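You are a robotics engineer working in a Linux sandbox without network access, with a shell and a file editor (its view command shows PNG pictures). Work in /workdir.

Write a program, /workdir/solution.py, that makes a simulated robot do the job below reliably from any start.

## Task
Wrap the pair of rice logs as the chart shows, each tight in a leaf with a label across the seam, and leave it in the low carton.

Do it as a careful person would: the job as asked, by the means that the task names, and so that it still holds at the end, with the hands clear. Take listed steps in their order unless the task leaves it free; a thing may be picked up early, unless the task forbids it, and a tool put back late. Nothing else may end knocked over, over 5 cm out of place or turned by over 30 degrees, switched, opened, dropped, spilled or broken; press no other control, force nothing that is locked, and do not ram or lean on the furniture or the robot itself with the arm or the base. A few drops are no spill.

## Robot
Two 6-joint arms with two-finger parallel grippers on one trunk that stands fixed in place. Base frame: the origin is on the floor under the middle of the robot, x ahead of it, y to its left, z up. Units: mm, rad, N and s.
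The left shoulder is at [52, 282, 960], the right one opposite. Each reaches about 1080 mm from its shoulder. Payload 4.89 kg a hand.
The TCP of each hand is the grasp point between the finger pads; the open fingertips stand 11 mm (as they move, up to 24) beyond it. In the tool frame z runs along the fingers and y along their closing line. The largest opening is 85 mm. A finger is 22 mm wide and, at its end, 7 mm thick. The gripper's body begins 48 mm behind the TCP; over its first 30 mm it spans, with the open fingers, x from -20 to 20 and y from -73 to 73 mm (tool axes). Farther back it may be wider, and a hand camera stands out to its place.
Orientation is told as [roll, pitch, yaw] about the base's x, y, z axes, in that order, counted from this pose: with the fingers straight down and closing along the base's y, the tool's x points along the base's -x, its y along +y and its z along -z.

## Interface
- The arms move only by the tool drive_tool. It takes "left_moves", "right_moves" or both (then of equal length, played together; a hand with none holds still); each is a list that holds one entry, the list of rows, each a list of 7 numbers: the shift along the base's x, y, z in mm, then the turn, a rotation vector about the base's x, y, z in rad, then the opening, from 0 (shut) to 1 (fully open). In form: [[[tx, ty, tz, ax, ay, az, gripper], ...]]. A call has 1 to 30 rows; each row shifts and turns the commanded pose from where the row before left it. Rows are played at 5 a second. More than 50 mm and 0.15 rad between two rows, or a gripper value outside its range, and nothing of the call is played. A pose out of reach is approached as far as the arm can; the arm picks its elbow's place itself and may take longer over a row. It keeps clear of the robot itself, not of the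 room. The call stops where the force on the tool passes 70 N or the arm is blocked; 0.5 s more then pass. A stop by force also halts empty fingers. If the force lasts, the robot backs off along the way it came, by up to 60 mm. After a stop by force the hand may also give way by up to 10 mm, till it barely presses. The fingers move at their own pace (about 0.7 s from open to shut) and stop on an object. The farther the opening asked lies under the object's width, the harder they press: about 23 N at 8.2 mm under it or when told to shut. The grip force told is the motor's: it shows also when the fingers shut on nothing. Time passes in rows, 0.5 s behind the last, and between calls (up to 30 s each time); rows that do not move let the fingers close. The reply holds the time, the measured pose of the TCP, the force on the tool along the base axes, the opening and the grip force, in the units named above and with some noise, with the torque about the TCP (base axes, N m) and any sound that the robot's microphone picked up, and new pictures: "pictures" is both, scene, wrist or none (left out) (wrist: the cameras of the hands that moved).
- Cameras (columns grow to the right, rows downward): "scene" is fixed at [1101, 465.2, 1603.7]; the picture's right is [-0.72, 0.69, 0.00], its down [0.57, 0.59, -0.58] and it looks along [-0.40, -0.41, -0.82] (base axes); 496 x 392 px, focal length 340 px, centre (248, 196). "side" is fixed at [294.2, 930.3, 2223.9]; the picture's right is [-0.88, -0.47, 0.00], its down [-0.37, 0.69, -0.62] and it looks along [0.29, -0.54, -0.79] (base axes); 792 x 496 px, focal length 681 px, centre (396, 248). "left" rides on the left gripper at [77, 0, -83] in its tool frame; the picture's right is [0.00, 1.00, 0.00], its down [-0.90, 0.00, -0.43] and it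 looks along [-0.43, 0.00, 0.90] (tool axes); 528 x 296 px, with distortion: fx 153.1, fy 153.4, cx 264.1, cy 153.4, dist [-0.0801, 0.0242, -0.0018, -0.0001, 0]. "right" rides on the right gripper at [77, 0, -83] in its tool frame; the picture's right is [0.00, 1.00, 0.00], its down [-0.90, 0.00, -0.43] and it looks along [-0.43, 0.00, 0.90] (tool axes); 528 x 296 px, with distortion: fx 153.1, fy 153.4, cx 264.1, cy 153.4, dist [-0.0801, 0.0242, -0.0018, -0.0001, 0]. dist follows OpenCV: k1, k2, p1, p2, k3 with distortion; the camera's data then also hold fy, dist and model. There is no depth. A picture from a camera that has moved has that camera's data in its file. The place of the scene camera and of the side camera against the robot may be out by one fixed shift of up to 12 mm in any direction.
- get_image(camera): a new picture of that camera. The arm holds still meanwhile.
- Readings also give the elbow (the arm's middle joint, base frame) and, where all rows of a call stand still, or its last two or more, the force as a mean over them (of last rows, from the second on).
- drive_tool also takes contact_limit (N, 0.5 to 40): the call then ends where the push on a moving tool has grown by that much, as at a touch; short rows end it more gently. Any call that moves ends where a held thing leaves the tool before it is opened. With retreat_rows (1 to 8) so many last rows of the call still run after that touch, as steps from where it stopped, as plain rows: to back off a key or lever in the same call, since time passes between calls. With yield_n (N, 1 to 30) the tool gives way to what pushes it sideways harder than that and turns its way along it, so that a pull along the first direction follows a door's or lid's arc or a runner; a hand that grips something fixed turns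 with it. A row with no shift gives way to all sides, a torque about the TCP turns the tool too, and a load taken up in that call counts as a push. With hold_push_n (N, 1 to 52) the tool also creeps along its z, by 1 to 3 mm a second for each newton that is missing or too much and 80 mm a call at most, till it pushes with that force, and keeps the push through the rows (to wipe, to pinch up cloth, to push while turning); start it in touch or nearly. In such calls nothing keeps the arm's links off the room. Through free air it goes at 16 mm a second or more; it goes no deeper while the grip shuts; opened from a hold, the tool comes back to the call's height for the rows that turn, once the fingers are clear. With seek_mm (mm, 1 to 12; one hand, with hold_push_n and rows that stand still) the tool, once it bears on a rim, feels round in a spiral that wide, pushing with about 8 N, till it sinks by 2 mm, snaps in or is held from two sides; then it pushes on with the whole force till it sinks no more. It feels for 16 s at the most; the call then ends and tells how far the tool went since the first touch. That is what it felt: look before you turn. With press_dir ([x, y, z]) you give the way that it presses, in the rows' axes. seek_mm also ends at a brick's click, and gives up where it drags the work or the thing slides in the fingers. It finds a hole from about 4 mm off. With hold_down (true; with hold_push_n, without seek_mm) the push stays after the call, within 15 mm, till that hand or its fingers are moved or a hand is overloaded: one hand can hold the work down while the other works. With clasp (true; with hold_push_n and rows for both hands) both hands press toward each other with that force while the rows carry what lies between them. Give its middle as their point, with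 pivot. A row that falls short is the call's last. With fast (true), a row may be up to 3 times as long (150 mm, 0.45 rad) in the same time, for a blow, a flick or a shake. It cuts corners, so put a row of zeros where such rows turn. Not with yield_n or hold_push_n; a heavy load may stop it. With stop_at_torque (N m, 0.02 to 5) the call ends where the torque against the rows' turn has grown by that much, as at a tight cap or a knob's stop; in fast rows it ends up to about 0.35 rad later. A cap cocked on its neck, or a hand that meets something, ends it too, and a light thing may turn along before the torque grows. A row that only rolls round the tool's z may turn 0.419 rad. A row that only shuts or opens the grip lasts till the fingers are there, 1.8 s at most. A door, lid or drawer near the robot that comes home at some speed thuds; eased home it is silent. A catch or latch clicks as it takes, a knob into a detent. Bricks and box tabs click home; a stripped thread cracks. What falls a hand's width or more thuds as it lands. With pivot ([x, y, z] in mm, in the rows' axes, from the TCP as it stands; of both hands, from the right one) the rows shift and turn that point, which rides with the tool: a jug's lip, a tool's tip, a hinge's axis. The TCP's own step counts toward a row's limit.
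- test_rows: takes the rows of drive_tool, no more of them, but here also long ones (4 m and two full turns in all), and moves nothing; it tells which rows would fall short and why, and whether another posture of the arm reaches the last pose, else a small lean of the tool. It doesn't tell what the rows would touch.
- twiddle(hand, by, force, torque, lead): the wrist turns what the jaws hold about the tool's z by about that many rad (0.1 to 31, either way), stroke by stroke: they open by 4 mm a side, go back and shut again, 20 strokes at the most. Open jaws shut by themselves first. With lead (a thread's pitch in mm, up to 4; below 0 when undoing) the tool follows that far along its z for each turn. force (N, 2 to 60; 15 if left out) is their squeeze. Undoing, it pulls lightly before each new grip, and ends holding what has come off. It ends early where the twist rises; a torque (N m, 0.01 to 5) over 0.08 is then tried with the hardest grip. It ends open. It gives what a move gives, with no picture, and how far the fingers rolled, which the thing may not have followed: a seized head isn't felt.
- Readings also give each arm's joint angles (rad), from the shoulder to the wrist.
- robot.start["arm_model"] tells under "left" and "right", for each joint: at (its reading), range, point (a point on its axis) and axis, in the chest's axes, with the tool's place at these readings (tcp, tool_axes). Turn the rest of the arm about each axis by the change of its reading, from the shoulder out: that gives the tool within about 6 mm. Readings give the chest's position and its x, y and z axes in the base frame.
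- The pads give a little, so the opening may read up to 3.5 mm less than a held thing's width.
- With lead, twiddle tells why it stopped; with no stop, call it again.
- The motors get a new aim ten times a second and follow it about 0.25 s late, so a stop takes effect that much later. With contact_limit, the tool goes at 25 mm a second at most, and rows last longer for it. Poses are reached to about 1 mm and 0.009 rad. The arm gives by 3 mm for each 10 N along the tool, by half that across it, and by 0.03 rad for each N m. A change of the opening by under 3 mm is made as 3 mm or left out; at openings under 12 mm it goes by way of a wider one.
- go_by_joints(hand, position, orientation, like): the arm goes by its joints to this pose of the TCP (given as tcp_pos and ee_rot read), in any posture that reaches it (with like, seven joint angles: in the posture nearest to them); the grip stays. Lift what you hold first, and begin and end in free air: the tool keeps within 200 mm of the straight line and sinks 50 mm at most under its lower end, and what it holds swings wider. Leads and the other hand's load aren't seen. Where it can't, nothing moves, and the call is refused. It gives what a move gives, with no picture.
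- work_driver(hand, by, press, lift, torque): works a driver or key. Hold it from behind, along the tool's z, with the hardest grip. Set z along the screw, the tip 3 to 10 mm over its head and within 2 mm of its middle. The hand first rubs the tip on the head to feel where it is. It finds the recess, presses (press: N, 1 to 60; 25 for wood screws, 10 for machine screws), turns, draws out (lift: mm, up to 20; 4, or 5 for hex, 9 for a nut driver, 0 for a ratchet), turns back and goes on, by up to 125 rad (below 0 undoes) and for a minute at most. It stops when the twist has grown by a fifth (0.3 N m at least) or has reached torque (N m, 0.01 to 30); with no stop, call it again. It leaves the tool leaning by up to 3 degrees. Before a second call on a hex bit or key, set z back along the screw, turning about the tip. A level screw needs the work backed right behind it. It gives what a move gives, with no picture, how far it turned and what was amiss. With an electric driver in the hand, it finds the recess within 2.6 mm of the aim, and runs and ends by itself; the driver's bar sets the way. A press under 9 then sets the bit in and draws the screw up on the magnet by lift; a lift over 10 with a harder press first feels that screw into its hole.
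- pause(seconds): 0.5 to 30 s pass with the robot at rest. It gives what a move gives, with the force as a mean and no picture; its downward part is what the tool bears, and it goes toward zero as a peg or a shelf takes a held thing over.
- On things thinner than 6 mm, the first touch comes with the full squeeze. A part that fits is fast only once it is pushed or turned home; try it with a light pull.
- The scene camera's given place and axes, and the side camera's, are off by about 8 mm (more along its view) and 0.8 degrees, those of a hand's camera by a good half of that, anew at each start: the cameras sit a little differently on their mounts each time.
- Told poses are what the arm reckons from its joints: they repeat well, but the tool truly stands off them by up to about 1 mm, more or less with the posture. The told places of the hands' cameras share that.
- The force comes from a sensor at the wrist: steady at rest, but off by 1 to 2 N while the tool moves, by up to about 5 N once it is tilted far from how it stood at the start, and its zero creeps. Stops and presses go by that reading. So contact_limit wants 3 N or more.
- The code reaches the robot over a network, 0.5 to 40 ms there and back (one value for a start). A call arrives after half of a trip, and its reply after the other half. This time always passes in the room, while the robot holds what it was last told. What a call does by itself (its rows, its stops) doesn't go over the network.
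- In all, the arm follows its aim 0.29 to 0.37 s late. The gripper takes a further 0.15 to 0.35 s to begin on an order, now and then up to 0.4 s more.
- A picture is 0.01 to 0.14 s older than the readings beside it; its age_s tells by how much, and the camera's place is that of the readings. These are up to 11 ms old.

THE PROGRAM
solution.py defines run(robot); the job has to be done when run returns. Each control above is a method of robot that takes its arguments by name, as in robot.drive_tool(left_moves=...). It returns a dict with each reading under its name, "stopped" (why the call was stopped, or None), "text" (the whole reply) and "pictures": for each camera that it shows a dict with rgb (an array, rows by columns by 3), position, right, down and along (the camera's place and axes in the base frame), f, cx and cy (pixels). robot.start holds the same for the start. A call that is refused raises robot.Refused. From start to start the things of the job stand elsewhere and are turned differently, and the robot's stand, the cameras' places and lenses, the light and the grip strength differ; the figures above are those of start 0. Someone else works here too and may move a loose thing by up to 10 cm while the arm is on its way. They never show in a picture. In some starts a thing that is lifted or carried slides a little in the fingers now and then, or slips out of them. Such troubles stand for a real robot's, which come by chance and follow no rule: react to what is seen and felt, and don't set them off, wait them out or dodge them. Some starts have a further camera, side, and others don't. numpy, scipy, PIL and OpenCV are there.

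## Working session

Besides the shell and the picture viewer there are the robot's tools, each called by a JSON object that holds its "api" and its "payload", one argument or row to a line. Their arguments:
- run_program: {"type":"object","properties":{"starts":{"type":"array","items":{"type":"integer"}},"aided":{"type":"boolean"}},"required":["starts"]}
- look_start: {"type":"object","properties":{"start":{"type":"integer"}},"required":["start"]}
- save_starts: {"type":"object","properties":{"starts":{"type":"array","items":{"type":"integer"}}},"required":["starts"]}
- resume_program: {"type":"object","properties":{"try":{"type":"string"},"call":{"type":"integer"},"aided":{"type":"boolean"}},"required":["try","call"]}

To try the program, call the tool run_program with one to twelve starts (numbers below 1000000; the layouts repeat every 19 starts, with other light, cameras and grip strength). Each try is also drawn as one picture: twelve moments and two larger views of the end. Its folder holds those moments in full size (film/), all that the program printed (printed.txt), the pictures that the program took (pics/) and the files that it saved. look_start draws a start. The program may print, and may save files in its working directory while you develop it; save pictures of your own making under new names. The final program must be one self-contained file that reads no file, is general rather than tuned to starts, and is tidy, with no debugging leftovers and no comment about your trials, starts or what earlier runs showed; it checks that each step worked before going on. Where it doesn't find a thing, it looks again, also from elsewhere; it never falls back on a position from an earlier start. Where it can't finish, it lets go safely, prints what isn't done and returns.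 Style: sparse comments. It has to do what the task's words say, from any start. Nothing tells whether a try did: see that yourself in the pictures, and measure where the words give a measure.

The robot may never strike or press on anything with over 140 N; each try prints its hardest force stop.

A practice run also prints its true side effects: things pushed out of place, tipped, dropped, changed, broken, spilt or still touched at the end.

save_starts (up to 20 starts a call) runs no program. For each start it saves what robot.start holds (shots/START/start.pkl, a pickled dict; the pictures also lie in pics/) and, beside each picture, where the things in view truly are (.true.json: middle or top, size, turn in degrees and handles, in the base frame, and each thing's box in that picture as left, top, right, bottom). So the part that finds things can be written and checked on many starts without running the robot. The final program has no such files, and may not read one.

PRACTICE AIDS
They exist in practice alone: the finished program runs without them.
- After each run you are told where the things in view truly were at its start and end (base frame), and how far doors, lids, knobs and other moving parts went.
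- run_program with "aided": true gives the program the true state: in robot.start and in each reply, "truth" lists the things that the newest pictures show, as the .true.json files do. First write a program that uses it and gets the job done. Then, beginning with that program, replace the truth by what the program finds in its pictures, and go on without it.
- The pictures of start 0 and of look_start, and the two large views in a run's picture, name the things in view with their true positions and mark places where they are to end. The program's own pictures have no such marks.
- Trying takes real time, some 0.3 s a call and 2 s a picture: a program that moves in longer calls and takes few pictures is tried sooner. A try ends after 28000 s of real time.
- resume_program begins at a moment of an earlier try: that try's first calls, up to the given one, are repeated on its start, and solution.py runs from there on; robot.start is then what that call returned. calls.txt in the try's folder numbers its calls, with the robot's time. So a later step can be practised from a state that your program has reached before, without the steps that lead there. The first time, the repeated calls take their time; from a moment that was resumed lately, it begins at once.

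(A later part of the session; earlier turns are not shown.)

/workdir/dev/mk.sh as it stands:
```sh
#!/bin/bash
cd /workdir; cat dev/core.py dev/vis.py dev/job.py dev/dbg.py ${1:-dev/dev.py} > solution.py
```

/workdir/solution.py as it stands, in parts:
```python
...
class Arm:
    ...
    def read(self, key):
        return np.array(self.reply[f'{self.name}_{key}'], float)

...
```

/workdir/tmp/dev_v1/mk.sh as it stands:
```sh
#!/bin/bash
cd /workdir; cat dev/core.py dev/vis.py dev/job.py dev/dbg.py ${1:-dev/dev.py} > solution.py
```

```bash
cd /workdir && sed -n 1,420p dev/job.py
```

```text
# ---------------------------------------------------------------- poses

OVERHANG = 20.0
LOG_ON_LEAF = 111.0 - LEAF_LENGTH / 2
FOLD_DEPTH, GRIP_DEPTH = 2.8, 4.3
FLAT, SHORT_TAIL = 14.7, 25.0
STROKE = (-26, 19)

# The front fingertip's way over the log: ahead of its axis, above the board, the hand's tilt, the opening.
FOLD = [(-46, 40, 32, 18.9), (-40, 42, 30, 43.9), (-32, 42, 28.2, 63.5), (-10, 42, 31.8, 63.5), (2, 41, 34.2, 60.5),
        (6, 40, 38.8, 52.6), (9, 38, 43.2, 45.3), (13, 34, 40.6, 41.5), (17, 28, 28.8, 40.5), (19.5, 21, 14.6, 39.8)]

# Places along the lane in which a roll is wound, mm.
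TUCK_X, REST_X, LABEL_TIP_X, END_X = -22.0, -46.0, 38.0, 32.0


def finger_pose(frame, a, h, tilt, opening, b=0.0, finger=1, camera=-1):
    """Puts the inner tip of the forward finger (1), or the point between the tips (0), at (a, b, h).

    The fingers close along u and point forward by tilt; the camera is on the left (1) or right (-1).
    """
    R = rot(frame.v, -tilt) @ tool_axes(-UP, camera * frame.v)
    return frame.at(a, b, h) - R[:, 2] * tip_length(opening) - R[:, 1] * camera * finger * opening / 2, R, opening


def roll_pose(frame, x=0.0, up=0.0, turn=0.0, depth=FOLD_DEPTH):
    """Holds a roll by its sides at x, so far up, turned forward by turn, the tips depth past its axis."""
    return finger_pose(frame, x - depth * sin(turn), 17.3 + up - depth * cos(turn), -turn, 35.0, finger=0)[:2]


def watch_pose(roll, turn=0.0):
    return roll_pose(roll.moved(0, -15), 20 + 45 * sin(turn), 45 * cos(turn), turn)


def press_pose(leaf, a, h, lean):
    """Fingertips at a height over the leaf, side by side across it."""
    R = tool_axes(leaf.u * sin(lean) - UP * cos(lean), -leaf.u)
    return leaf.at(a, 0, h + 11 * abs(sin(lean))) - tip_length(44) * R[:, 2], R


def log_pose(log, tilt, by_ends):
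    """Holds the bare log, the fingers pointing forward by tilt. Held by its sides it tilts too, and drops back level."""
    if not by_ends:
        return roll_pose(log, -LOG_WIDTH / 2 * sin(tilt), 0, -tilt, 5.0)
    R = tool_axes(log.u * sin(tilt) - UP * cos(tilt), -log.u)
    return log.at(0, 0, LOG_WIDTH / 2) - (8.5 + tilt / 10) * R[:, 2], R


def pinch_pose(holder, place, skew, back=0.0):
    """Pinches the top of the label at that place, or stands so far back from it."""
    R = tool_axes(holder.u * cos(LABEL_SLOPE) - UP * sin(LABEL_SLOPE), holder.v) @ rot((0, 1, 0), -skew)
    return holder.world(on_plate(7 - back, place)) - tip_length(0) * R[:, 2], R


def label_pose(lane, x, h, skew):
    """Shut fingertips at (x, h) that point back along the lane and hold a label glue up."""
    R = finger_pose(lane, x, h, -55, 0, finger=0, camera=1)[1] @ rot((0, 1, 0), -skew)
    return lane.at(x, 0, h + 11 * sin(skew) * cos(55)) - tip_length(0) * R[:, 2], R


def leaned(pose, axis, angle, pivot):
    turn = rot(axis, angle)
    return pivot + turn @ (pose[0] - pivot), turn @ pose[1]


def within_reach(arm, make, angles=np.arange(0, 36, 1.0), spare=6):
    """The first angle at which the arm reaches all the poses that make gives."""
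    for angle in angles:
        if arm.spare(*make(angle)) >= spare:
            return angle
    raise Trouble('out of reach')


# ---------------------------------------------------------------- the job

def lies_on(log, leaf):
    a, b, h = leaf.local(log.o)
    return abs(a) < 65 and abs(b) < 22 and abs(h) < 5


def well_laid(log, leaf):
    a, b, _ = leaf.local(log.o)
    return abs(a - LOG_ON_LEAF) < 3.5 and abs(b) < 6 and abs(wrap(log.yaw - leaf.yaw, 180)) < 5


class Job:
    def __init__(self, robot):
        self.robot = robot
        self.left, self.right = Arm(robot, 'left'), Arm(robot, 'right')
        self.board = self.carton = self.holder = self.lane = None
        self.labels, self.spare_leaves, self.packed = [], [], {}
        self.labelled = False
        self.skew = None  # of the label in the right hand, if there is one
        self.aside = self.leeway = 0.0

    def note(self, tag, arm=None, lane=None):
        pass

    # Looking

    def look(self, arm, tag=''):
        return Shot(arm, self.robot.get_image(camera=arm.name)['pictures'][arm.name])

    def find(self, arm, name, spot, first, target):
        """What spot finds from the first pose or, failing that, from other sides."""
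        distance = np.linalg.norm(first[0] - target) + 40
        for pose in (first, arm.view(target, distance, 35), arm.view(target, distance, -35, 10)):
            arm.travel(pose, over=None if np.linalg.norm(pose[0] - arm.p) < 130 else CRUISE_Z, opening=FULL_OPEN)
            found = spot(self.look(arm, name))
            if found:
                return found
        raise Trouble(f'the {name} is not in sight')

    def calibrate(self, arm, overview, leaves):
        """Fits the hand camera's mount to the leaves as seen from several sides."""
        shots = [overview]
        for roll in (-85, 0, 85):
            arm.travel(arm.view((leaves[0].o + leaves[1].o) / 2, 130, roll, 10, 25), over=None)
            shots.append(self.look(arm, 'cal'))
        leaves, fitting = align(shots, leaves, leaf_outline, LEAFY, (12, 6, 3, 2), calibrate=True)
        self.note('cal %.2f' % fitting)
        if fitting < 0.5:
            raise Trouble('the views of the leaves do not agree')
        return leaves

    def survey(self):
        def pair(shot):
            leaves = spot_leaves(shot)
            return (shot, leaves) if len(leaves) == 2 else None
        left, right = self.left, self.right
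        right.park()
        overview, leaves = self.find(left, 'pair of leaves', pair, left.view(WORK_SPOT, 280), WORK_SPOT)
        leaves = self.calibrate(left, overview, leaves)
        guess = leaves[0].toward(leaves[1], 0.5).moved(BOARD[0] / 2 + OVERHANG - LEAF_LENGTH / 2)
        self.board = spot_board(overview, guess) or guess
        self.note('board %s %.1f fit %.2f' % (guess.local(self.board.o), self.board.yaw - guess.yaw, spot_board.fit))
        left.park()
        pose = right.view(PACKING_SPOT, 290, 0, 15)
        right.travel(pose, opening=FULL_OPEN)
        self.calibrate(right, self.look(right, 'survey'), leaves)
        self.carton = self.find(right, 'carton', lambda shot: spot_carton(shot, self.board), pose, PACKING_SPOT)
        self.holder = self.find(right, 'label holder', spot_blue, pose, PACKING_SPOT)
        self.see_holder()
        right.park()

    def take_stock(self, spot, name):
        """Looks over the board and the tray."""
        middle = self.board.at(-20, 110)
        return self.find(self.left, name, spot, self.left.view(middle, 270), middle)

    def see_holder(self):
        arm = self.right
        for _ in range(3):
            target = self.holder.world(on_plate(31, 0)) + 90 * self.holder.u
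            arm.path([raised(arm.pose, max(0, 920 - arm.p[2]))])
            holder, self.labels = self.find(arm, 'next label', lambda shot: spot_holder(shot, self.holder),
                                            arm.view(target, 70, 0, 15), target)
            moved, self.holder = holder.distance(self.holder), holder
            if moved < 25:
                break

    def see_bed(self, arm, leaf):
        """The leaf as it lies now, and the log on it."""
        def spot(shot):
            logs = spot_logs(shot, leaf, (-110, 130), (-90, 90))
            found = min(spot_leaves(shot, logs), key=leaf.distance, default=leaf)
            guess = found.facing(leaf.yaw) if found.distance(leaf) < 50 else leaf
            (seen,), fitting = align([shot], [guess], leaf_outline, LEAFY)
            self.note('bed fit %.2f' % fitting)
            if logs and fitting > 0.35:
                return seen, align([shot], [min(logs, key=seen.distance)], log_outline, RICY, (5, 3))[0][0]
        return self.find(arm, 'leaf with its log', spot, arm.view(leaf.at(20), 100), leaf.at(20))

    def see_roll(self, guess, turn=0.0):
        """The roll near the guess, and the picture of it."""
        def spot(shot):
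            if spot_logs(shot, guess, (-70, 70), (-60, 60)):
                raise Trouble('the leaf has come open')
            roll = spot_roll(shot, guess)
            return roll and (roll, shot)
        roll, shot = self.find(self.left, 'roll', spot, self.left.reachable(*watch_pose(guess, turn)), guess.o)
        self.note('roll', roll, shot)
        return roll, shot

    # The log on its leaf

    def see_log(self, log, tilt, by_ends):
        """The log as it lies now, seen from over the grip."""
        def spot(shot):
            found = min(spot_logs(shot, log, (-130, 130), (-130, 130)), key=log.distance, default=None)
            return found and align([shot], [supported(shot, self.board, found)], log_outline, RICY, (5, 3))[0][0]
        arm = self.left
        for _ in range(4):
            seen = self.find(arm, 'log', spot, arm.reachable(*raised(log_pose(log, tilt, by_ends), 70)), log.o)
            moved, log = seen.distance(log), seen.facing(-20)
            if moved < 12:
                break
        return log

    def take_log(self, log, bed):
        """Takes the log by its sides or, failing that, by its ends, which dent sooner. Tells the pose on the bed."""
        arm = self.left
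        needed = [within_reach(arm, lambda tilt: [raised(log_pose(frame, tilt, False), 38)]) for frame in (log, bed)]
        for by_ends in (False, True) if needed[0] < 4 and needed[1] < 13 else (True, False):
            tilts = [max(needed)] * 2 if by_ends else needed
            log = self.see_log(log, tilts[0], by_ends)
            pose = log_pose(log, tilts[0], by_ends)
            width = LOG_LENGTH - 2.4 if by_ends else LOG_WIDTH
            arm.travel(raised(pose, 38), over=None, opening=width + 16)
            try:
                arm.feel(pose, 6, 3)
            except Stopped:
                arm.path([arm.reachable(*raised(pose, 70))], step=20)
                if self.see_log(log, tilts[0], by_ends).distance(log) > 6:
                    raise
                continue
            # Any nearer to the width, the jaws may jerk shut and dent the rice.
            arm.clamp(width - 4.4); self.note('log %s' % tilts, arm)
            return raised(log_pose(bed, tilts[1], by_ends), 0.7)
        raise Trouble('there is no room for the fingers beside the log')

    def lay_log(self, log, leaf):
        arm, beds = self.left, [leaf.moved(a).facing(0) for a in (LOG_ON_LEAF, -LOG_ON_LEAF, 60, -60)]
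        pose = self.take_log(log.facing(-20), max(beds, key=lambda bed: on_board(self.board, bed.o, 30)))
        arm.path([raised(arm.pose, 12)], step=12)
        arm.travel(raised(pose, 20), over=pose[0][2] + 20)
        arm.path([raised(pose, 8)], step=12)
        arm.feel(pose, 4, 6)
        arm.grip(arm.opening + 18)
        arm.path([raised(pose, 25), (*arm.reachable(*raised(pose, 60)), FULL_OPEN)], step=25)

    def at_edge(self, leaf):
        a, b, _ = self.board.local(leaf.at(-LEAF_LENGTH / 2))
        return abs(a + BOARD[0] / 2 + OVERHANG) < 8 and abs(b) < 85 and abs(wrap(leaf.yaw - self.board.yaw)) < 8

    def drag_leaf(self, leaf, log):
        """Presses on the leaf beside the log and draws both to the board's near edge."""
        arm, ahead = self.left, leaf.local(log.o)[0]
        if ahead < 0 and abs(wrap(leaf.yaw + 180 - self.board.yaw)) < 125:
            leaf, ahead = leaf.moved(0, 0, 180), -ahead
        home = self.board.moved(LEAF_LENGTH / 2 - BOARD[0] / 2 - OVERHANG, 65)
        spots = [a for a in range(-40, 77, 2) if abs(a - ahead) > 33 and on_board(self.board, leaf.at(a), 14)]
        if not spots:
            raise Trouble('the leaf has slid off the board')
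        a = min(spots, key=abs)
        way = [leaf.toward(home, t) for t in np.linspace(0, 1, 13)]
        lean = within_reach(arm, lambda lean: [press_pose(frame, a, 10, lean) for frame in way])
        arm.travel(arm.reachable(*press_pose(leaf, a, 45, lean)), over=None, opening=44)
        arm.path([press_pose(leaf, a, 8, lean)], step=20)
        arm.feel(press_pose(leaf, a, -4, lean), 3, 8); self.note('press', arm)
        h = np.clip(arm.p[2] - press_pose(leaf, a, 2, lean)[0][2], -4, 0)
        arm.path([press_pose(frame, a, h, lean) for frame in way], step=6, turn=4); self.note('dragged', arm)
        arm.path([arm.reachable(*raised(arm.pose, 50))], step=20)
        return home

    def make_bed(self, leaf, log):
        """Gets the leaf to hang over the board's edge with the log across it."""
        for _ in range(6):
            if not lies_on(log, leaf) or self.at_edge(leaf) and not well_laid(log, leaf):
                self.lay_log(log, leaf)
            elif not self.at_edge(leaf):
                leaf = self.drag_leaf(leaf, log)
            leaf, log = self.see_bed(self.left, leaf)
            self.note('bed %s %.1f' % (leaf.local(log.o)[:2], wrap(log.yaw - leaf.yaw, 180)))
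            if self.at_edge(leaf) and well_laid(log, leaf):
                return leaf, log
        raise Trouble('the log does not stay in its place on the leaf')

    # Rolling up

    def pinch_skew(self):
        """How far askew the fingers must take the next label to reach it."""
        place = self.labels[0]
        return within_reach(self.right, lambda skew: [pinch_pose(self.holder, place, skew, back) for back in (0, 50)])

    def choose_lane(self, tucker):
        """Where on the board, and which way, to roll: within reach and off any other leaf. Also the reach to spare."""
        options, skew = [], self.pinch_skew()
        limit = max([-BOARD[1] / 2] + [self.board.local(leaf.o)[1] + 44 for leaf in self.spare_leaves])
        for a, b, yaw in itertools.product(range(-36, 5, 4), range(12, 85, 8), range(-124, -84, 3)):
            lane = Frame(self.board.at(a, b), yaw)
            corners = self.board.local(lane.moved(5).world(box(116, 66, 0)))
            room = min(BOARD[0] / 2 - np.abs(corners[:, 0]).max(), BOARD[1] / 2 - corners[:, 1].max(),
                       corners[:, 1].min() - limit)
            if room < 0 or abs(self.right.roll_of(*label_pose(lane, 150, 100, skew))) > 168:
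                continue
            winding = [roll_pose(lane, *where) for where in ((-10, 30, -40), (END_X + 15, 0, 25), (END_X, 30))]
            tucking = [roll_pose(lane, *where) for where in ((85, 85), (2, 23, 65), (0, 30))]
            spare = min(self.left.spare(*winding), tucker.spare(*tucking))
            options.append((min(spare, 30) + min(room, 15), lane, spare))
        if not options:
            raise Trouble('there is no room to roll')
        return max(options, key=lambda option: option[0])[1:]

    def plan_fold(self, leaf):
        """The hand that folds this leaf, and the lane."""
        plans = []
        for arm in (self.left, self.right) if self.skew is None else (self.left,):
            lane, spare = self.choose_lane(arm)
            plans.append((min(spare, arm.spare(roll_pose(leaf, LOG_ON_LEAF)), 10), arm, lane))
        self.note('spare %s' % [(round(p[0]), p[1].name) for p in plans])
        return max(plans, key=lambda plan: plan[0])[1:]

    def fold(self, arm, leaf, log):
        """Lifts the leaf's overhanging end with a fingertip, takes it over the log and pinches it to both sides."""
        def at(*where):
            return finger_pose(edge, *where)

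        edge = leaf.moved(-LEAF_LENGTH / 2)
        s = edge.local(log.o)[0] - 0.5
        over = [at(s + a, *rest) for a, *rest in FOLD]
        arm.travel(at(-30, 40, 45, 0), over=None, opening=0)
        arm.path([at(-15, -12, 45, 0), at(3, -13, 45, 0), at(12, 3, 48, 0), at(34, 9, 48, 0), at(48, 24, 42, 0),
                  at(s - 50, 36, 32, 0)], step=10)
        arm.path(over[:3], step=8)
        arm.path(over[3:5], step=6, turn=4.6)
        arm.path(over[5:8], step=3, turn=4.6); self.note('hung', arm, edge.moved(s))
        tilt = within_reach(arm, lambda tilt: [roll_pose(edge, s, 0, -tilt)], spare=1)
        down = [pose for pose, row in zip(over[8:], FOLD[8:]) if row[2] > tilt]
        arm.path([*down, (*roll_pose(edge, s, -0.6, -tilt), 39)], step=4, turn=4.6); self.note('down', arm)
        arm.clamp(33, 31); self.note('fold', arm, edge.moved(s))
        shot = self.look(arm, 'arch')
        arch, tail = arch_of(shot, edge.moved(s)), tail_of(shot, edge.moved(s)); self.note('arch %.1f tail %d' % (arch, tail))
        if arch > 3.5 + self.leeway or tail < 52 - 2 * self.leeway:
            self.leeway += 0.5
            raise Trouble('the fold is slack, or the log has turned in it')

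    def lift_fold(self, arm, leaf):
        arm.path([arm.reachable(arm.p + 10 * leaf.u + up * UP, arm.R) for up in (30, 70)], step=15)
        arm.travel(roll_pose(self.lane, 85, 85), over=None, turn=4); self.note('hung', arm, self.lane)

    def tuck(self, arm):
        """Lays the folded leaf down in the lane so that the long end trails ahead and the short end goes under the log."""
        def at(*where):
            return roll_pose(self.lane, *where)
        arm.path([at(85, 70), at(62, 63), at(44, 56, 3), at(27, 47, 16), at(15, 39, 38), at(7, 31, 56), at(2, 23, 65),
                  at(1, 14, 62)], step=8, turn=5.7); self.note('hung', arm, self.lane)
        arm.path([at(0, 8, 54), at(-3, 3.5, 46), at(-6, -0.3, 37)], step=2)
        arm.path([at(TUCK_X, -0.3, 37)], step=3); self.note('drawn', arm, self.lane)
        arm.grip(42)
        clear = arm.p + 10 * UP + 14 * self.lane.u, arm.R
        arm.path([(arm.p + 3 * UP + self.lane.u, arm.R), clear, backed(clear, 25)], step=6)

    def roll_up(self, leaf, log):
        leaf, log = self.make_bed(leaf, log)
        arm, self.lane = self.plan_fold(leaf)
        self.note('lane %s %.0f %s' % (self.board.local(self.lane.o)[:2], self.lane.yaw, arm.name))
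        if arm is self.right:
            self.left.park()
            leaf, log = self.see_bed(arm, leaf)
        self.fold(arm, leaf, log)
        self.lift_fold(arm, leaf)
        self.tuck(arm)
        if arm is self.right:
            arm.park()
        # The log lies where it was set down rather than in the middle of its still wide loop.
        laid = self.lane.moved(TUCK_X + 6)
        roll, shot = self.see_roll(laid)
        off = roll.local(laid.o)[0]
        return roll.moved(0.8 * off if abs(off) < 7 else 0), shot

    def take(self, roll, turn):
        arm, pose = self.left, roll_pose(roll, 0, 0, turn, GRIP_DEPTH)
        arm.travel(backed(pose, 36), over=None, opening=46)
        arm.feel(pose, 7, 2.5)
        arm.clamp(33.3); self.note('take', arm)
        if arm.measured()[0][2] > pose[0][2] + 3:
            raise Trouble('a finger stands on the roll')

    def turn(self, start, end, turns):
        """Turns the held roll between two angles while it goes from one frame to the other."""
        count = int(max(abs(turns[1] - turns[0]) / 7, start.distance(end) / 6)) + 1
        self.left.path([roll_pose(start.toward(end, t), 0, 0, np.interp(t, (0, 1), turns), GRIP_DEPTH)
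                        for t in np.linspace(0, 1, count + 1)[1:]])

    def release(self, arm):
        arm.grip(44)
        arm.path([backed(arm.pose, 30)], step=15)

    def stroke(self, roll, goal, turns=STROKE, aside=0.0, press=False):
        """Rolls on by one of the log's flats, holding the roll so far from its middle. Tells where to look for it."""
        if abs(wrap(roll.yaw - goal.yaw)) < 4:
            roll = Frame(roll.o, goal.yaw)
        try:
            self.take(roll.moved(0, -aside), turns[0])
            self.turn(roll.moved(0, -aside), goal.moved(0, -aside), turns)
            if press:
                self.left.path([roll_pose(goal, 0, -1.5, turns[1] + 2, GRIP_DEPTH)])
        except Trouble as trouble:
            print('A stroke failed:', trouble)
            self.aside = max(self.aside - 3.5, 18)
            goal = Frame((*self.left.p[:2], BOARD_Z), roll.yaw).moved(0, aside)
        self.release(self.left)
        return goal

    def tighten(self, roll, shot):
        """Rolls on until a short tail of leaf is left, and draws the roll back from the label's place."""
        rest = self.lane.moved(REST_X)
        for _ in range(8):
            tail = tail_of(shot, roll)
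            if tail > 70:
                raise Trouble('the leaf has come open')
            if tail > SHORT_TAIL:
                goal = Frame(roll.at(FLAT), self.lane.yaw) if tail > SHORT_TAIL + FLAT else rest
                roll = self.stroke(roll, goal, (STROKE[0], STROKE[1] + 5), press=True)
            elif roll.distance(rest) > 8:
                roll = self.stroke(roll, rest, (0, 0))
            else:
                return roll
            roll, shot = self.see_roll(roll)
        raise Trouble('the roll does not turn')

    # The label

    def fetch_label(self):
        arm = self.right
        self.see_holder()
        skew = self.pinch_skew()
```

```bash
cd /workdir && sed -n 420,630p dev/job.py
```

```text
        skew = self.pinch_skew()

        def at(back):
            return pinch_pose(self.holder, self.labels[0], skew, back)

        arm.travel(at(50), over=920, opening=20)
        arm.path([at(20)], step=20)
        arm.feel(at(0), 6, 2)
        arm.grip(0); self.note('label skew %.0f' % skew, arm)
        face = self.holder.u * sin(LABEL_SLOPE) + UP * cos(LABEL_SLOPE)
        peeled = at(-12)[0] + 32 * face
        arm.path([arm.reachable(peeled + d * face, arm.R) for d in (0, 25)], step=8)
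        self.labels, self.skew = self.labels[1:] or self.labels, skew

    def put_label(self, roll):
        """Holds the label on the board, glue up, sets the seam down on it and rolls on."""
        left, right, lane = self.left, self.right, self.lane
        if self.skew is None:
            self.fetch_label()
        right.travel(label_pose(lane, LABEL_TIP_X + 90, 120, self.skew), over=960)
        way = (60, 60), (40, 40), (15, 15), (0, 7.5)
        right.path([label_pose(lane, LABEL_TIP_X + d, h, self.skew) for d, h in way], step=15)
        roll, shot = self.see_roll(roll)
        label = spot_label(shot, lane.moved(LABEL_TIP_X - 55))
        self.note('laid', label, shot)
        if label is None:
            self.skew = None
            raise Trouble('the label does not lie on the board')
        start, flat, end = (label.moved(a) for a in (5, 7.3, 10.5))
        self.take(roll, STROKE[0])
        left.path([roll_pose(roll, 0, 50, -33, GRIP_DEPTH), roll_pose(start, 19, 50, -33, GRIP_DEPTH)], step=12)
        left.path([roll_pose(start, d, h, -33, GRIP_DEPTH) for d, h in ((18, 36), (0, 0.3))], step=4)
        self.labelled, self.skew = True, None
        self.note('landed', left, lane)
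        self.turn(start, flat, (-33, -26))
        right.path([raised(right.pose, 4)])
        right.grip(14)
        right.path([(right.p + 20 * lane.u + 8 * UP, right.R)], step=2)
        right.path([(right.p + 100 * lane.u + 80 * UP, right.R)])
        self.turn(flat, end, (-26, -16))
        self.release(left)
        right.park()
        return end

    def wind(self, roll):
        """Rolls on until the label is wound on and lies on top. The fingers keep beside it while its glue is bare."""
        self.aside = LABEL_WIDTH / 2 + 14.5
        for _ in range(12):
            roll, shot = self.see_roll(roll, 16)
            turn = label_turn(shot, roll)
            if abs(turn) < 25:
                # The label's leading end shows only from farther ahead.
                self.left.travel(self.left.reachable(*watch_pose(roll, 40)), over=None)
                ahead = label_turn(self.look(self.left, 'ahead'), roll); self.note('ahead %d' % ahead)
                if not -60 < ahead < -24:
                    return roll
            goal = self.lane.moved(min(END_X, self.lane.local(roll.o)[0] + FLAT))
            roll = self.stroke(roll, goal, aside=self.aside if abs(turn) > 135 else 0)
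        raise Trouble('the label does not come up')

    # The carton

    def carry(self, roll, goal, aim=None):
        """Takes a roll by its sides to the goal, which aim may correct from the view above it."""
        def pose(frame, lean):
            axis = frame.moved(0, 0, goal.facing(-90, 90).yaw - goal.yaw).u
            return leaned(roll_pose(frame, 0, 0, 0, 5.0), axis, lean, frame.at(0, 0, 17))
        roll = roll.facing(goal.yaw)
        arm = max(self.left, self.right, key=lambda arm: min(arm.spare(pose(roll, 0), pose(goal, 0)), 10))
        lean = within_reach(arm, lambda lean: [raised(pose(frame, lean), 45) for frame in (roll, goal)])
        self.note('carry %s %.0f' % (arm.name, lean))
        if arm is self.right:
            self.left.park()
            roll = self.find(arm, 'roll', lambda shot: spot_roll(shot, roll), arm.reachable(*watch_pose(roll)), roll.o)
        here = pose(roll, lean)
        arm.travel(backed(here, 38), over=None, opening=48)
        arm.feel(here, 7, 2.5)
        arm.clamp(33.3, 31.5); self.note('take', arm)
        arm.path([raised(here, 12)], step=12)
        over = pose(goal, lean)[0][2] + TABLE_Z + CARTON[2] + 18 - goal.o[2]
        arm.travel(raised(pose(goal, lean), over - pose(goal, lean)[0][2]), over=over)
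        there = pose(aim(self.look(arm, 'aim')) if aim else goal, lean)
        arm.travel(raised(there, over - there[0][2]), over=None)
        arm.feel(there, 4, 6)
        arm.grip(44)
        arm.path([backed(arm.pose, 30), arm.reachable(*raised(there, 70))], step=20)
        return arm

    def place(self, side):
        """Where a roll is to lie in the carton."""
        carton = self.carton.facing(-90, 90)
        return Frame(carton.at(27 * side, 0, CARTON_Z - TABLE_Z), carton.yaw)

    def pack(self, roll):
        side = -1 if 1 in self.packed else 1

        def aim(shot):
            (near,), fitting = align([shot], [self.carton], carton_outline, BROWNISH, (6, 3, 2))
            self.note('aim %s %.2f' % (self.carton.local(near.o), fitting))
            self.carton = near if fitting > 0.3 else spot_carton(shot, self.board) or self.carton
            return self.place(side)

        arm = self.carry(roll, self.place(side), aim)
        for side in [side, *self.packed]:
            self.inspect(arm, side)
        if arm is self.right:
            arm.park()

    def inspect(self, arm, side):
        """Counts a roll as packed if it lies in its place with the label up."""
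        def spot(shot):
            roll = spot_roll(shot, place, 16)
            return roll and (roll, label_turn(shot, roll))
        place = self.place(side)
        self.packed.pop(side, None)
        roll, turn = self.find(arm, 'packed roll', spot, arm.reachable(*raised(watch_pose(place), 25)), place.o)
        self.note('packed %s %s' % (place.local(roll.o), turn), None, place)
        if abs(turn) > 40:
            self.carry(roll, self.lane)
            raise Trouble('the label is not up')
        self.packed[side] = roll

    # The whole

    def let_go(self):
        """Sets down what the hands hold, but for a label, and takes them up."""
        for arm in (self.right, self.left):
            with contextlib.suppress(Stopped):
                if arm.holding:
                    arm.feel(raised(arm.pose, TABLE_Z + 20 - arm.p[2]), 4, np.inf)
                if arm.width > 25 or arm is self.right and self.skew is None:
                    arm.grip(min(FULL_OPEN, arm.width + 10))
                if arm.p[2] < CRUISE_Z:
                    arm.path([backed(arm.pose, 30)], step=15)
                    arm.path([arm.reachable(*raised(arm.pose, 50))], step=25)
        with contextlib.suppress(Stopped):
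            self.right.park(0 if self.skew is not None else FULL_OPEN)

    def drop_label(self):
        """Leaves the label that the right hand holds on a corner of the board."""
        arm = self.right
        arm.travel(arm.view(self.board.at(-50, -100), 130))
        arm.feel(backed(arm.pose, -65), 3, np.inf)
        arm.grip(20)
        arm.park()

    def wrap_log(self, leaves_left):
        """Takes one log to a roll with its seam beside the label's place, from whatever state it is in."""
        def spot(shot):
            logs = spot_logs(shot, Frame((0, 0, TRAY_Z), 0), (560, 975), (-200, 700))
            logs = [supported(shot, self.board, log) for log in logs]
            leaves = spot_leaves(shot, logs)
            if len(leaves) < leaves_left:
                roll = spot_loose_roll(shot, self.board, self.packed.values())
                return roll and (leaves, None, roll)
            leaves = align([shot], leaves, leaf_outline, LEAFY)[0]
            return logs and (leaves, min(logs, key=lambda log: (-log.o[2], log.o[0])), None)

        leaves, log, roll = self.take_stock(spot, 'log')
        if roll:
            return self.tighten(*self.see_roll(roll.facing(self.lane.yaw)))
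        self.spare_leaves = leaves[1:]
        return self.tighten(*self.roll_up(leaves[0].facing(self.board.yaw - 30), log))

    def find_roll(self):
        """Finds the labelled roll, wherever it has come to lie, and brings it to the lane."""
        def spot(shot):
            return spot_loose_roll(shot, self.board, self.packed.values())
        try:
            roll = self.take_stock(spot, 'roll')
            roll = self.see_roll(roll.facing(self.lane.yaw))[0]
        except Trouble:
            self.left.park()
            roll = self.find(self.right, 'roll', spot, self.right.view(self.carton.o, 200), self.carton.o)
        if abs(roll.o[2] - BOARD_Z) < 5 and roll.distance(self.lane) < 55 and abs(wrap(roll.yaw - self.lane.yaw)) < 20:
            return roll
        self.right.park()
        self.carry(roll, self.lane)
        self.right.park()
        return self.lane

    def make_roll(self, leaves_left):
        self.labelled = False
        for tries_left in range(8, -1, -1):
            try:
                roll = self.find_roll() if self.labelled else self.put_label(self.wrap_log(leaves_left))
                return self.pack(self.wind(roll))
            except Trouble as trouble:
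                if not tries_left:
                    raise
                print('Trying again:', trouble)
                self.note('trouble', None, getattr(self, 'lane', None))
                self.let_go()

    def run(self):
        try:
            self.survey()
            for leaves_left in (2, 1):
                self.make_roll(leaves_left)
            print('Both rolls are wrapped, labelled and in the carton.')
        except (Trouble, self.robot.Refused) as trouble:
            print(f'Not done: {2 - len(self.packed)} of the two rolls not wrapped, labelled and packed, since {trouble}.')
            self.let_go()
        with contextlib.suppress(Stopped):
            self.left.park()
            if self.skew is not None:
                self.drop_label()
```

```bash
cd /workdir && cat dev/core.py && cat dev/dbg.py dev/dev.py
```

```text
"""Wraps two rice logs in leaves, labels them across the seam and lays them in the carton.

Each log is laid across a leaf whose end hangs over the board's edge. A fingertip takes that end
over the log, the hand tucks it under, and the roll is turned on stroke by stroke. The other hand
holds a label on the board, glue up, and the roll takes it up as it turns.
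"""
import contextlib
import itertools

import cv2
import numpy as np
from scipy.optimize import least_squares
from scipy.spatial.transform import Rotation as Rot

UP = np.array([0.0, 0.0, 1.0])
TOOL_DOWN = np.diag([-1.0, 1.0, -1.0])

# Arm geometry, mm.
PLANE_OFFSET, WRIST_LINK, HAND_LENGTH, ARM_REACH = 134.0, 100.0, 242.0, 802.0
FULL_OPEN = 85.0

# Heights and sizes of the things, mm, and angles, degrees.
TABLE_Z, BOARD_Z, TRAY_Z, CARTON_Z, CRUISE_Z = 740.0, 765.0, 744.0, 744.0, 900.0
BOARD, CARTON = (180.0, 270.0), (170.0, 140.0, 40.0)
LEAF_LENGTH, LEAF_WIDTH = 165.0, 70.0
LOG_LENGTH, LOG_WIDTH, ROLL_RADIUS = 58.0, 33.0, 18.2
LABEL_LENGTH, LABEL_WIDTH, LABEL_ARC = 62.0, 28.0, 186.0
LABEL_SLOPE, LABEL_TOP, LABEL_PLACES = 52.7, 118.0, (27.0, -27.0)
PLATE_EDGE, PLATE_HALF = 40.5, 64.0

# Where the hands first look, over the table's left and right halves.
WORK_SPOT, PACKING_SPOT = np.array([780, 170, BOARD_Z]), np.array([850, -230, BOARD_Z])


class Trouble(Exception):
    """A step did not work."""


class Stopped(Trouble):
    """The robot ended a move early."""


def unit(v):
    v = np.asarray(v, float)
    return v / np.linalg.norm(v)


def rot(axis, deg):
    return Rot.from_rotvec(unit(axis) * np.radians(deg)).as_matrix()


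def sin(deg):
    return np.sin(np.radians(deg))


def cos(deg):
    return np.cos(np.radians(deg))


def heading(v):
    return np.degrees(np.arctan2(v[1], v[0]))


def wrap(deg, period=360):
    return (deg + period / 2) % period - period / 2


def tool_axes(z, x):
    z = unit(z)
    x = unit(x - z * (x @ z))
    return np.column_stack([x, np.cross(z, x), z])


def tip_length(width):
    """How far the fingertips stand beyond the TCP."""
    return np.sqrt(57.5 ** 2 - (width / 2 - 5.5) ** 2) - 33


def backed(pose, distance):
    return pose[0] - distance * pose[1][:, 2], pose[1]


def raised(pose, height):
    return pose[0] + height * UP, pose[1]


class Frame:
    """A level frame: u ahead, v to its left, heights from the origin."""

    def __init__(self, origin, yaw):
        self.o, self.yaw = np.array(origin, float), yaw
        self.u = np.array([cos(yaw), sin(yaw), 0.0])
        self.v = np.cross(UP, self.u)
        self.axes = np.column_stack([self.u, self.v, UP])

    def at(self, a, b=0.0, h=0.0):
        return self.o + self.axes @ (a, b, h)

    def world(self, points):
        return self.o + np.asarray(points, float) @ self.axes.T

    def local(self, points):
        return (np.asarray(points, float) - self.o) @ self.axes

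    def moved(self, a, b=0.0, turn=0.0):
        return Frame(self.at(a, b), self.yaw + turn)

    def toward(self, other, share):
        return Frame(self.o + (other.o - self.o) * share, self.yaw + wrap(other.yaw - self.yaw) * share)

    def facing(self, yaw, period=180):
        """The same thing's frame, turned by whole periods to face as near that way as it can."""
        return Frame(self.o, yaw + wrap(self.yaw - yaw, period))

    def distance(self, other):
        return np.linalg.norm((other.o - self.o)[:2])


class Arm:
    def __init__(self, robot, name):
        self.robot, self.name = robot, name
        self.side = 1 if name == 'left' else -1
        self.shoulder = np.array(robot.start['chest position']) + robot.start['arm_model'][name]['point'][0]
        self.mount = np.zeros(6)
        self.reply = robot.start
        self.opening = min(FULL_OPEN, self.width)
        self.p, self.R = self.measured()

    def read(self, key):
        return np.array(self.reply[f'{self.name}_{key}'], float)

    @property
    def width(self):
        return float(self.read('gripper_width'))

    @property
    def holding(self):
        return self.read('gripper_force') > 1.5 and self.width > 25

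    @property
    def pose(self):
        return self.p, self.R

    def measured(self):
        return self.read('tcp_pos'), Rot.from_euler('xyz', self.read('ee_rot')).as_matrix() @ TOOL_DOWN

    def _wrist(self, p, z):
        """The last wrist link's direction, and the reach to spare, for a tool at p that points along z."""
        w = p - HAND_LENGTH * z - self.shoulder
        pan = heading(w) + self.side * np.degrees(np.arcsin(PLANE_OFFSET / np.hypot(*w[:2])))
        out = np.array([cos(pan), sin(pan), 0.0])
        link = unit(np.cross(z, np.cross(UP, out)))
        joint = w - WRIST_LINK * link
        return link, ARM_REACH - np.hypot(joint @ out, joint[2])

    def spare(self, *poses):
        return min(self._wrist(p, R[:, 2])[1] for p, R in (pose[:2] for pose in poses))

    def roll_of(self, p, R):
        home = -self._wrist(p, R[:, 2])[0]
        return np.degrees(np.arctan2(R[:, 0] @ np.cross(R[:, 2], home), R[:, 0] @ home))

    def rolled(self, p, z, roll):
        return p, tool_axes(z, rot(z, roll) @ -self._wrist(p, z)[0])

    def outward(self, p):
        return unit((p - self.shoulder) * (1, 1, 0))

    def reachable(self, p, R):
        """The pose, drawn toward the shoulder if it lies too far."""
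        return p + min(0, self.spare((p, R))) * self.outward(p), R

    def _rows(self, way, step, turn):
        """The rows through the way, and the pose after each."""
        p, R, opening, rows, poses = self.p, self.R, self.opening, [], []
        for pose in way:
            opening = pose[2] if len(pose) > 2 else opening
            shift, spin = pose[0] - p, Rot.from_matrix(pose[1] @ R.T).as_rotvec()
            n = max(1, int(np.ceil(max(np.linalg.norm(shift) / step, np.degrees(np.linalg.norm(spin)) / turn))))
            rows += [[float(v) for v in (*shift / n, *spin / n, opening / FULL_OPEN)]] * n
            poses += [(p + shift * t, Rot.from_rotvec(spin * t).as_matrix() @ R, opening) for t in np.arange(1, n + 1) / n]
            p, R = pose[:2]
        return rows, poses

    def _play(self, rows, options):
        """Tells why the rows were stopped, if they were."""
        for i in range(0, len(rows), 30):
            self.reply = self.robot.drive_tool(**{f'{self.name}_moves': [rows[i:i + 30]]}, **options)
            self.opening = rows[i:i + 30][-1][6] * FULL_OPEN
            if self.reply['stopped']:
                return self.reply['stopped']

    def path(self, way, step=45.0, turn=8.3, **options):
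        """Goes through the poses (p, R[, opening]) in rows of at most so many mm and degrees."""
        for _ in range(4):
            rows, poses = self._rows(way, step, turn)
            stop = self._play(rows, options)
            if not stop:
                self.p, self.R = poses[-1][:2]
                return
            self.p, self.R = self.measured()
            # A loss that the grip force does not bear out is no reason to stop.
            if 'held thing' not in stop or not self.holding:
                break
            way = poses[np.argmin([np.linalg.norm(pose[0] - self.p) for pose in poses]):]
        raise Stopped(stop)

    def feel(self, pose, limit, slack):
        """Goes to the pose gently; a touch may end the move only within the slack of it."""
        try:
            self.path([pose], step=5, contact_limit=limit)
        except Stopped:
            if np.linalg.norm(self.p - pose[0]) > slack:
                raise

    def grip(self, opening):
        self.path([(self.p, self.R, opening)])

    def clamp(self, *openings):
        """Shuts to one opening after the other until something a little wider is held."""
        for opening in openings:
            with contextlib.suppress(Stopped):
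                self.grip(opening)
            if self.holding and 0.9 < self.width - opening < 8:
                return
            self.grip(opening + 10)
        raise Trouble(f'the {self.name} hand missed its grip')

    def route(self, pose, over=None):
        """Poses that lead up to a height, across without winding the wrist through its stop, and down."""
        p0, p1 = self.p.copy(), pose[0].copy()
        if over is not None:
            p0[2], p1[2] = max(p0[2], over), max(p1[2], over)
        r0, r1 = self.roll_of(p0, self.R), self.roll_of(p1, pose[1])
        z0, z1 = self.R[:, 2], pose[1][:, 2]
        n = int(max(np.linalg.norm(p1 - p0) / 42, np.hypot(r1 - r0, np.degrees(np.arccos(min(1, z0 @ z1)))) / 7)) + 1
        way = [(p0, self.R)] if p0[2] > self.p[2] else []
        way += [self.rolled(p0 + (p1 - p0) * t, unit(z0 + (z1 - z0) * t), r0 + (r1 - r0) * t)
                for t in np.linspace(0, 1, n + 1)[1:]]
        way = [self.reachable(*w) for w in way]
        return (way if p1[2] > pose[0][2] else way[:-1]) + [pose]

    def travel(self, pose, over=CRUISE_Z, opening=None, **pace):
        way = self.route(pose[:2], over)
        self.path(way if opening is None else [(*w, opening) for w in way], **pace)
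        self.p, self.R = self.measured()

    def park(self, opening=FULL_OPEN):
        p = self.shoulder + (540, 15 * self.side, 20)
        if np.linalg.norm(p - self.p) > 10:
            self.travel(self.rolled(p, -UP, 0), opening=opening)

    def view(self, target, distance, roll=0.0, lean=0.0, beyond=0.0):
        """A pose that shows the target, leaning outward as far as the reach asks."""
        target = np.asarray(target, float)
        while True:
            z = sin(lean) * self.outward(target) - cos(lean) * UP
            p, R = self.rolled(target - distance * z, z, roll)
            pose = p - beyond * R[:, 0], R
            if self.spare(pose) > 10 or lean >= 50:
                return pose
            lean += 2.5

import builtins
def print(*a, **k):
    with open('log.txt', 'a') as f:
        builtins.print(*a, **k, file=f)

def truth(r, name):
    return [t for t in r.get('truth', []) if name in t['name'] and 'centre' in t]

import json
np.set_printoptions(precision=1, suppress=True, linewidth=200)
_path = Arm.path
def traced(self, way, *a, **k):
    import inspect
    stop = None
    try:
        _path(self, way, *a, **k)
    except Stopped as e:
        stop = str(e); raise
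    finally:
        p, R = self.measured()
        with open('trace.txt', 'a') as f:
            f.write(json.dumps([self.name, [s.function for s in inspect.stack()[1:4]], self.reply['t'], way[-1][0].round(1).tolist(), (p - way[-1][0]).round(1).tolist(),
                                Rot.from_matrix(R @ way[-1][1].T).as_rotvec(degrees=True).round(1).tolist(), self.read('ft_force').tolist(), self.width, float(self.read('gripper_force')), stop]) + '\n')
Arm.path = traced
class DevJob(Job):
    last = {}
    def look(self, arm, tag=''):
        self.last = r = self.robot.get_image(camera=arm.name)
        with open('shots.txt', 'a') as f:
            f.write(json.dumps([tag, arm.name, arm.mount.tolist(), [t for t in r.get('truth', []) if 'centre' in t], getattr(self, 'lane', None) and [*self.lane.o, self.lane.yaw],
                                arm.reply['t'], list(map(float, r['pictures'][arm.name]['position'])), self.state()]) + '\n')
        return Shot(arm, r['pictures'][arm.name])
    def state(self):
        def lit(v):
            if isinstance(v, Frame): return 'Frame(%s, %r)' % (v.o.tolist(), float(v.yaw))
            if isinstance(v, dict): return '{%s}' % ', '.join('%r: %s' % (k, lit(x)) for k, x in v.items())
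            if isinstance(v, list): return '[%s]' % ', '.join(map(lit, v))
            return repr(v.item() if hasattr(v, 'item') else v)
        return lit({k: v for k, v in vars(self).items() if k not in ('robot', 'left', 'right', 'last')})
    def note(self, tag, arm=None, g=None):
        s = tag
        if tag == 'roll':
            roll, shot, g = arm, g, self.lane
            s += ' %s yaw %.1f tail %d turn %d fit %.2f %.2f' % (g.local(roll.o)[:2], roll.yaw - g.yaw, tail_of(shot, roll), label_turn(shot, roll), *spot_roll.fit)
        elif tag == 'laid':
            label, g = arm, self.lane
            s += ' %s fit %.2f %.2f' % (label and (g.local(label.o)[:2], round(label.yaw - g.yaw, 1)), *spot_label.fit)
        elif arm:
            s += ' t%.0f Fz%.0f w%.1f g%.0f' % (arm.reply['t'], arm.read('ft_force')[2], arm.width, arm.read('gripper_force'))
        if g is None or 'truth' not in self.robot.start:
            return print(s)
        if tag in ('fold', 'drawn', 'landed', 'hung', 'trouble'):
            self.look(arm or self.left, 'dbg')
        r = self.last
        f = lambda c, d: '(%.0f/%.0f h%.0f b%.0f)' % (g.local(c)[0], g.local(d)[0], (g.local(c)[2] + g.local(d)[2]) / 2, (g.local(c)[1] + g.local(d)[1]) / 2)
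        many = tag.startswith('packed')
        near = lambda name: [t for t in sorted(truth(r, name), key=lambda t: np.linalg.norm(np.array(t['centre']) - g.at(10)))[:1 + many] if np.linalg.norm(np.array(t['centre']) - g.o) < 150]
        s += ' |'
        for t in near('leaf'):
            c = t['own_corners']
            s += ' in' + f(c[1], c[2]) + ' out' + f(c[0], c[3]) + ' top %.0f' % (t['top_z'] - g.o[2])
        for t in near('log'):
            s += ' log(%.0f %.0f h%.0f)' % tuple(g.local(t['centre'])) + ' box %.0f' % (t['foot_top_z'][1] - t['foot_top_z'][0])
        for t in near('sticky label'):
            c = t['own_corners']
            s += ' label' + f(c[0], c[1]) + f(c[2], c[3])
        print(s)

def run(robot):
    try:
        DevJob(robot).run()
    except Exception:
        import traceback
        print(traceback.format_exc()[-700:])
```

```bash
cd /workdir && cp solution.py tmp/final_d.py && dev/mk.sh && python3 -c "import ast;ast.parse(open('solution.py').read())"
```

```text
(no output)
```

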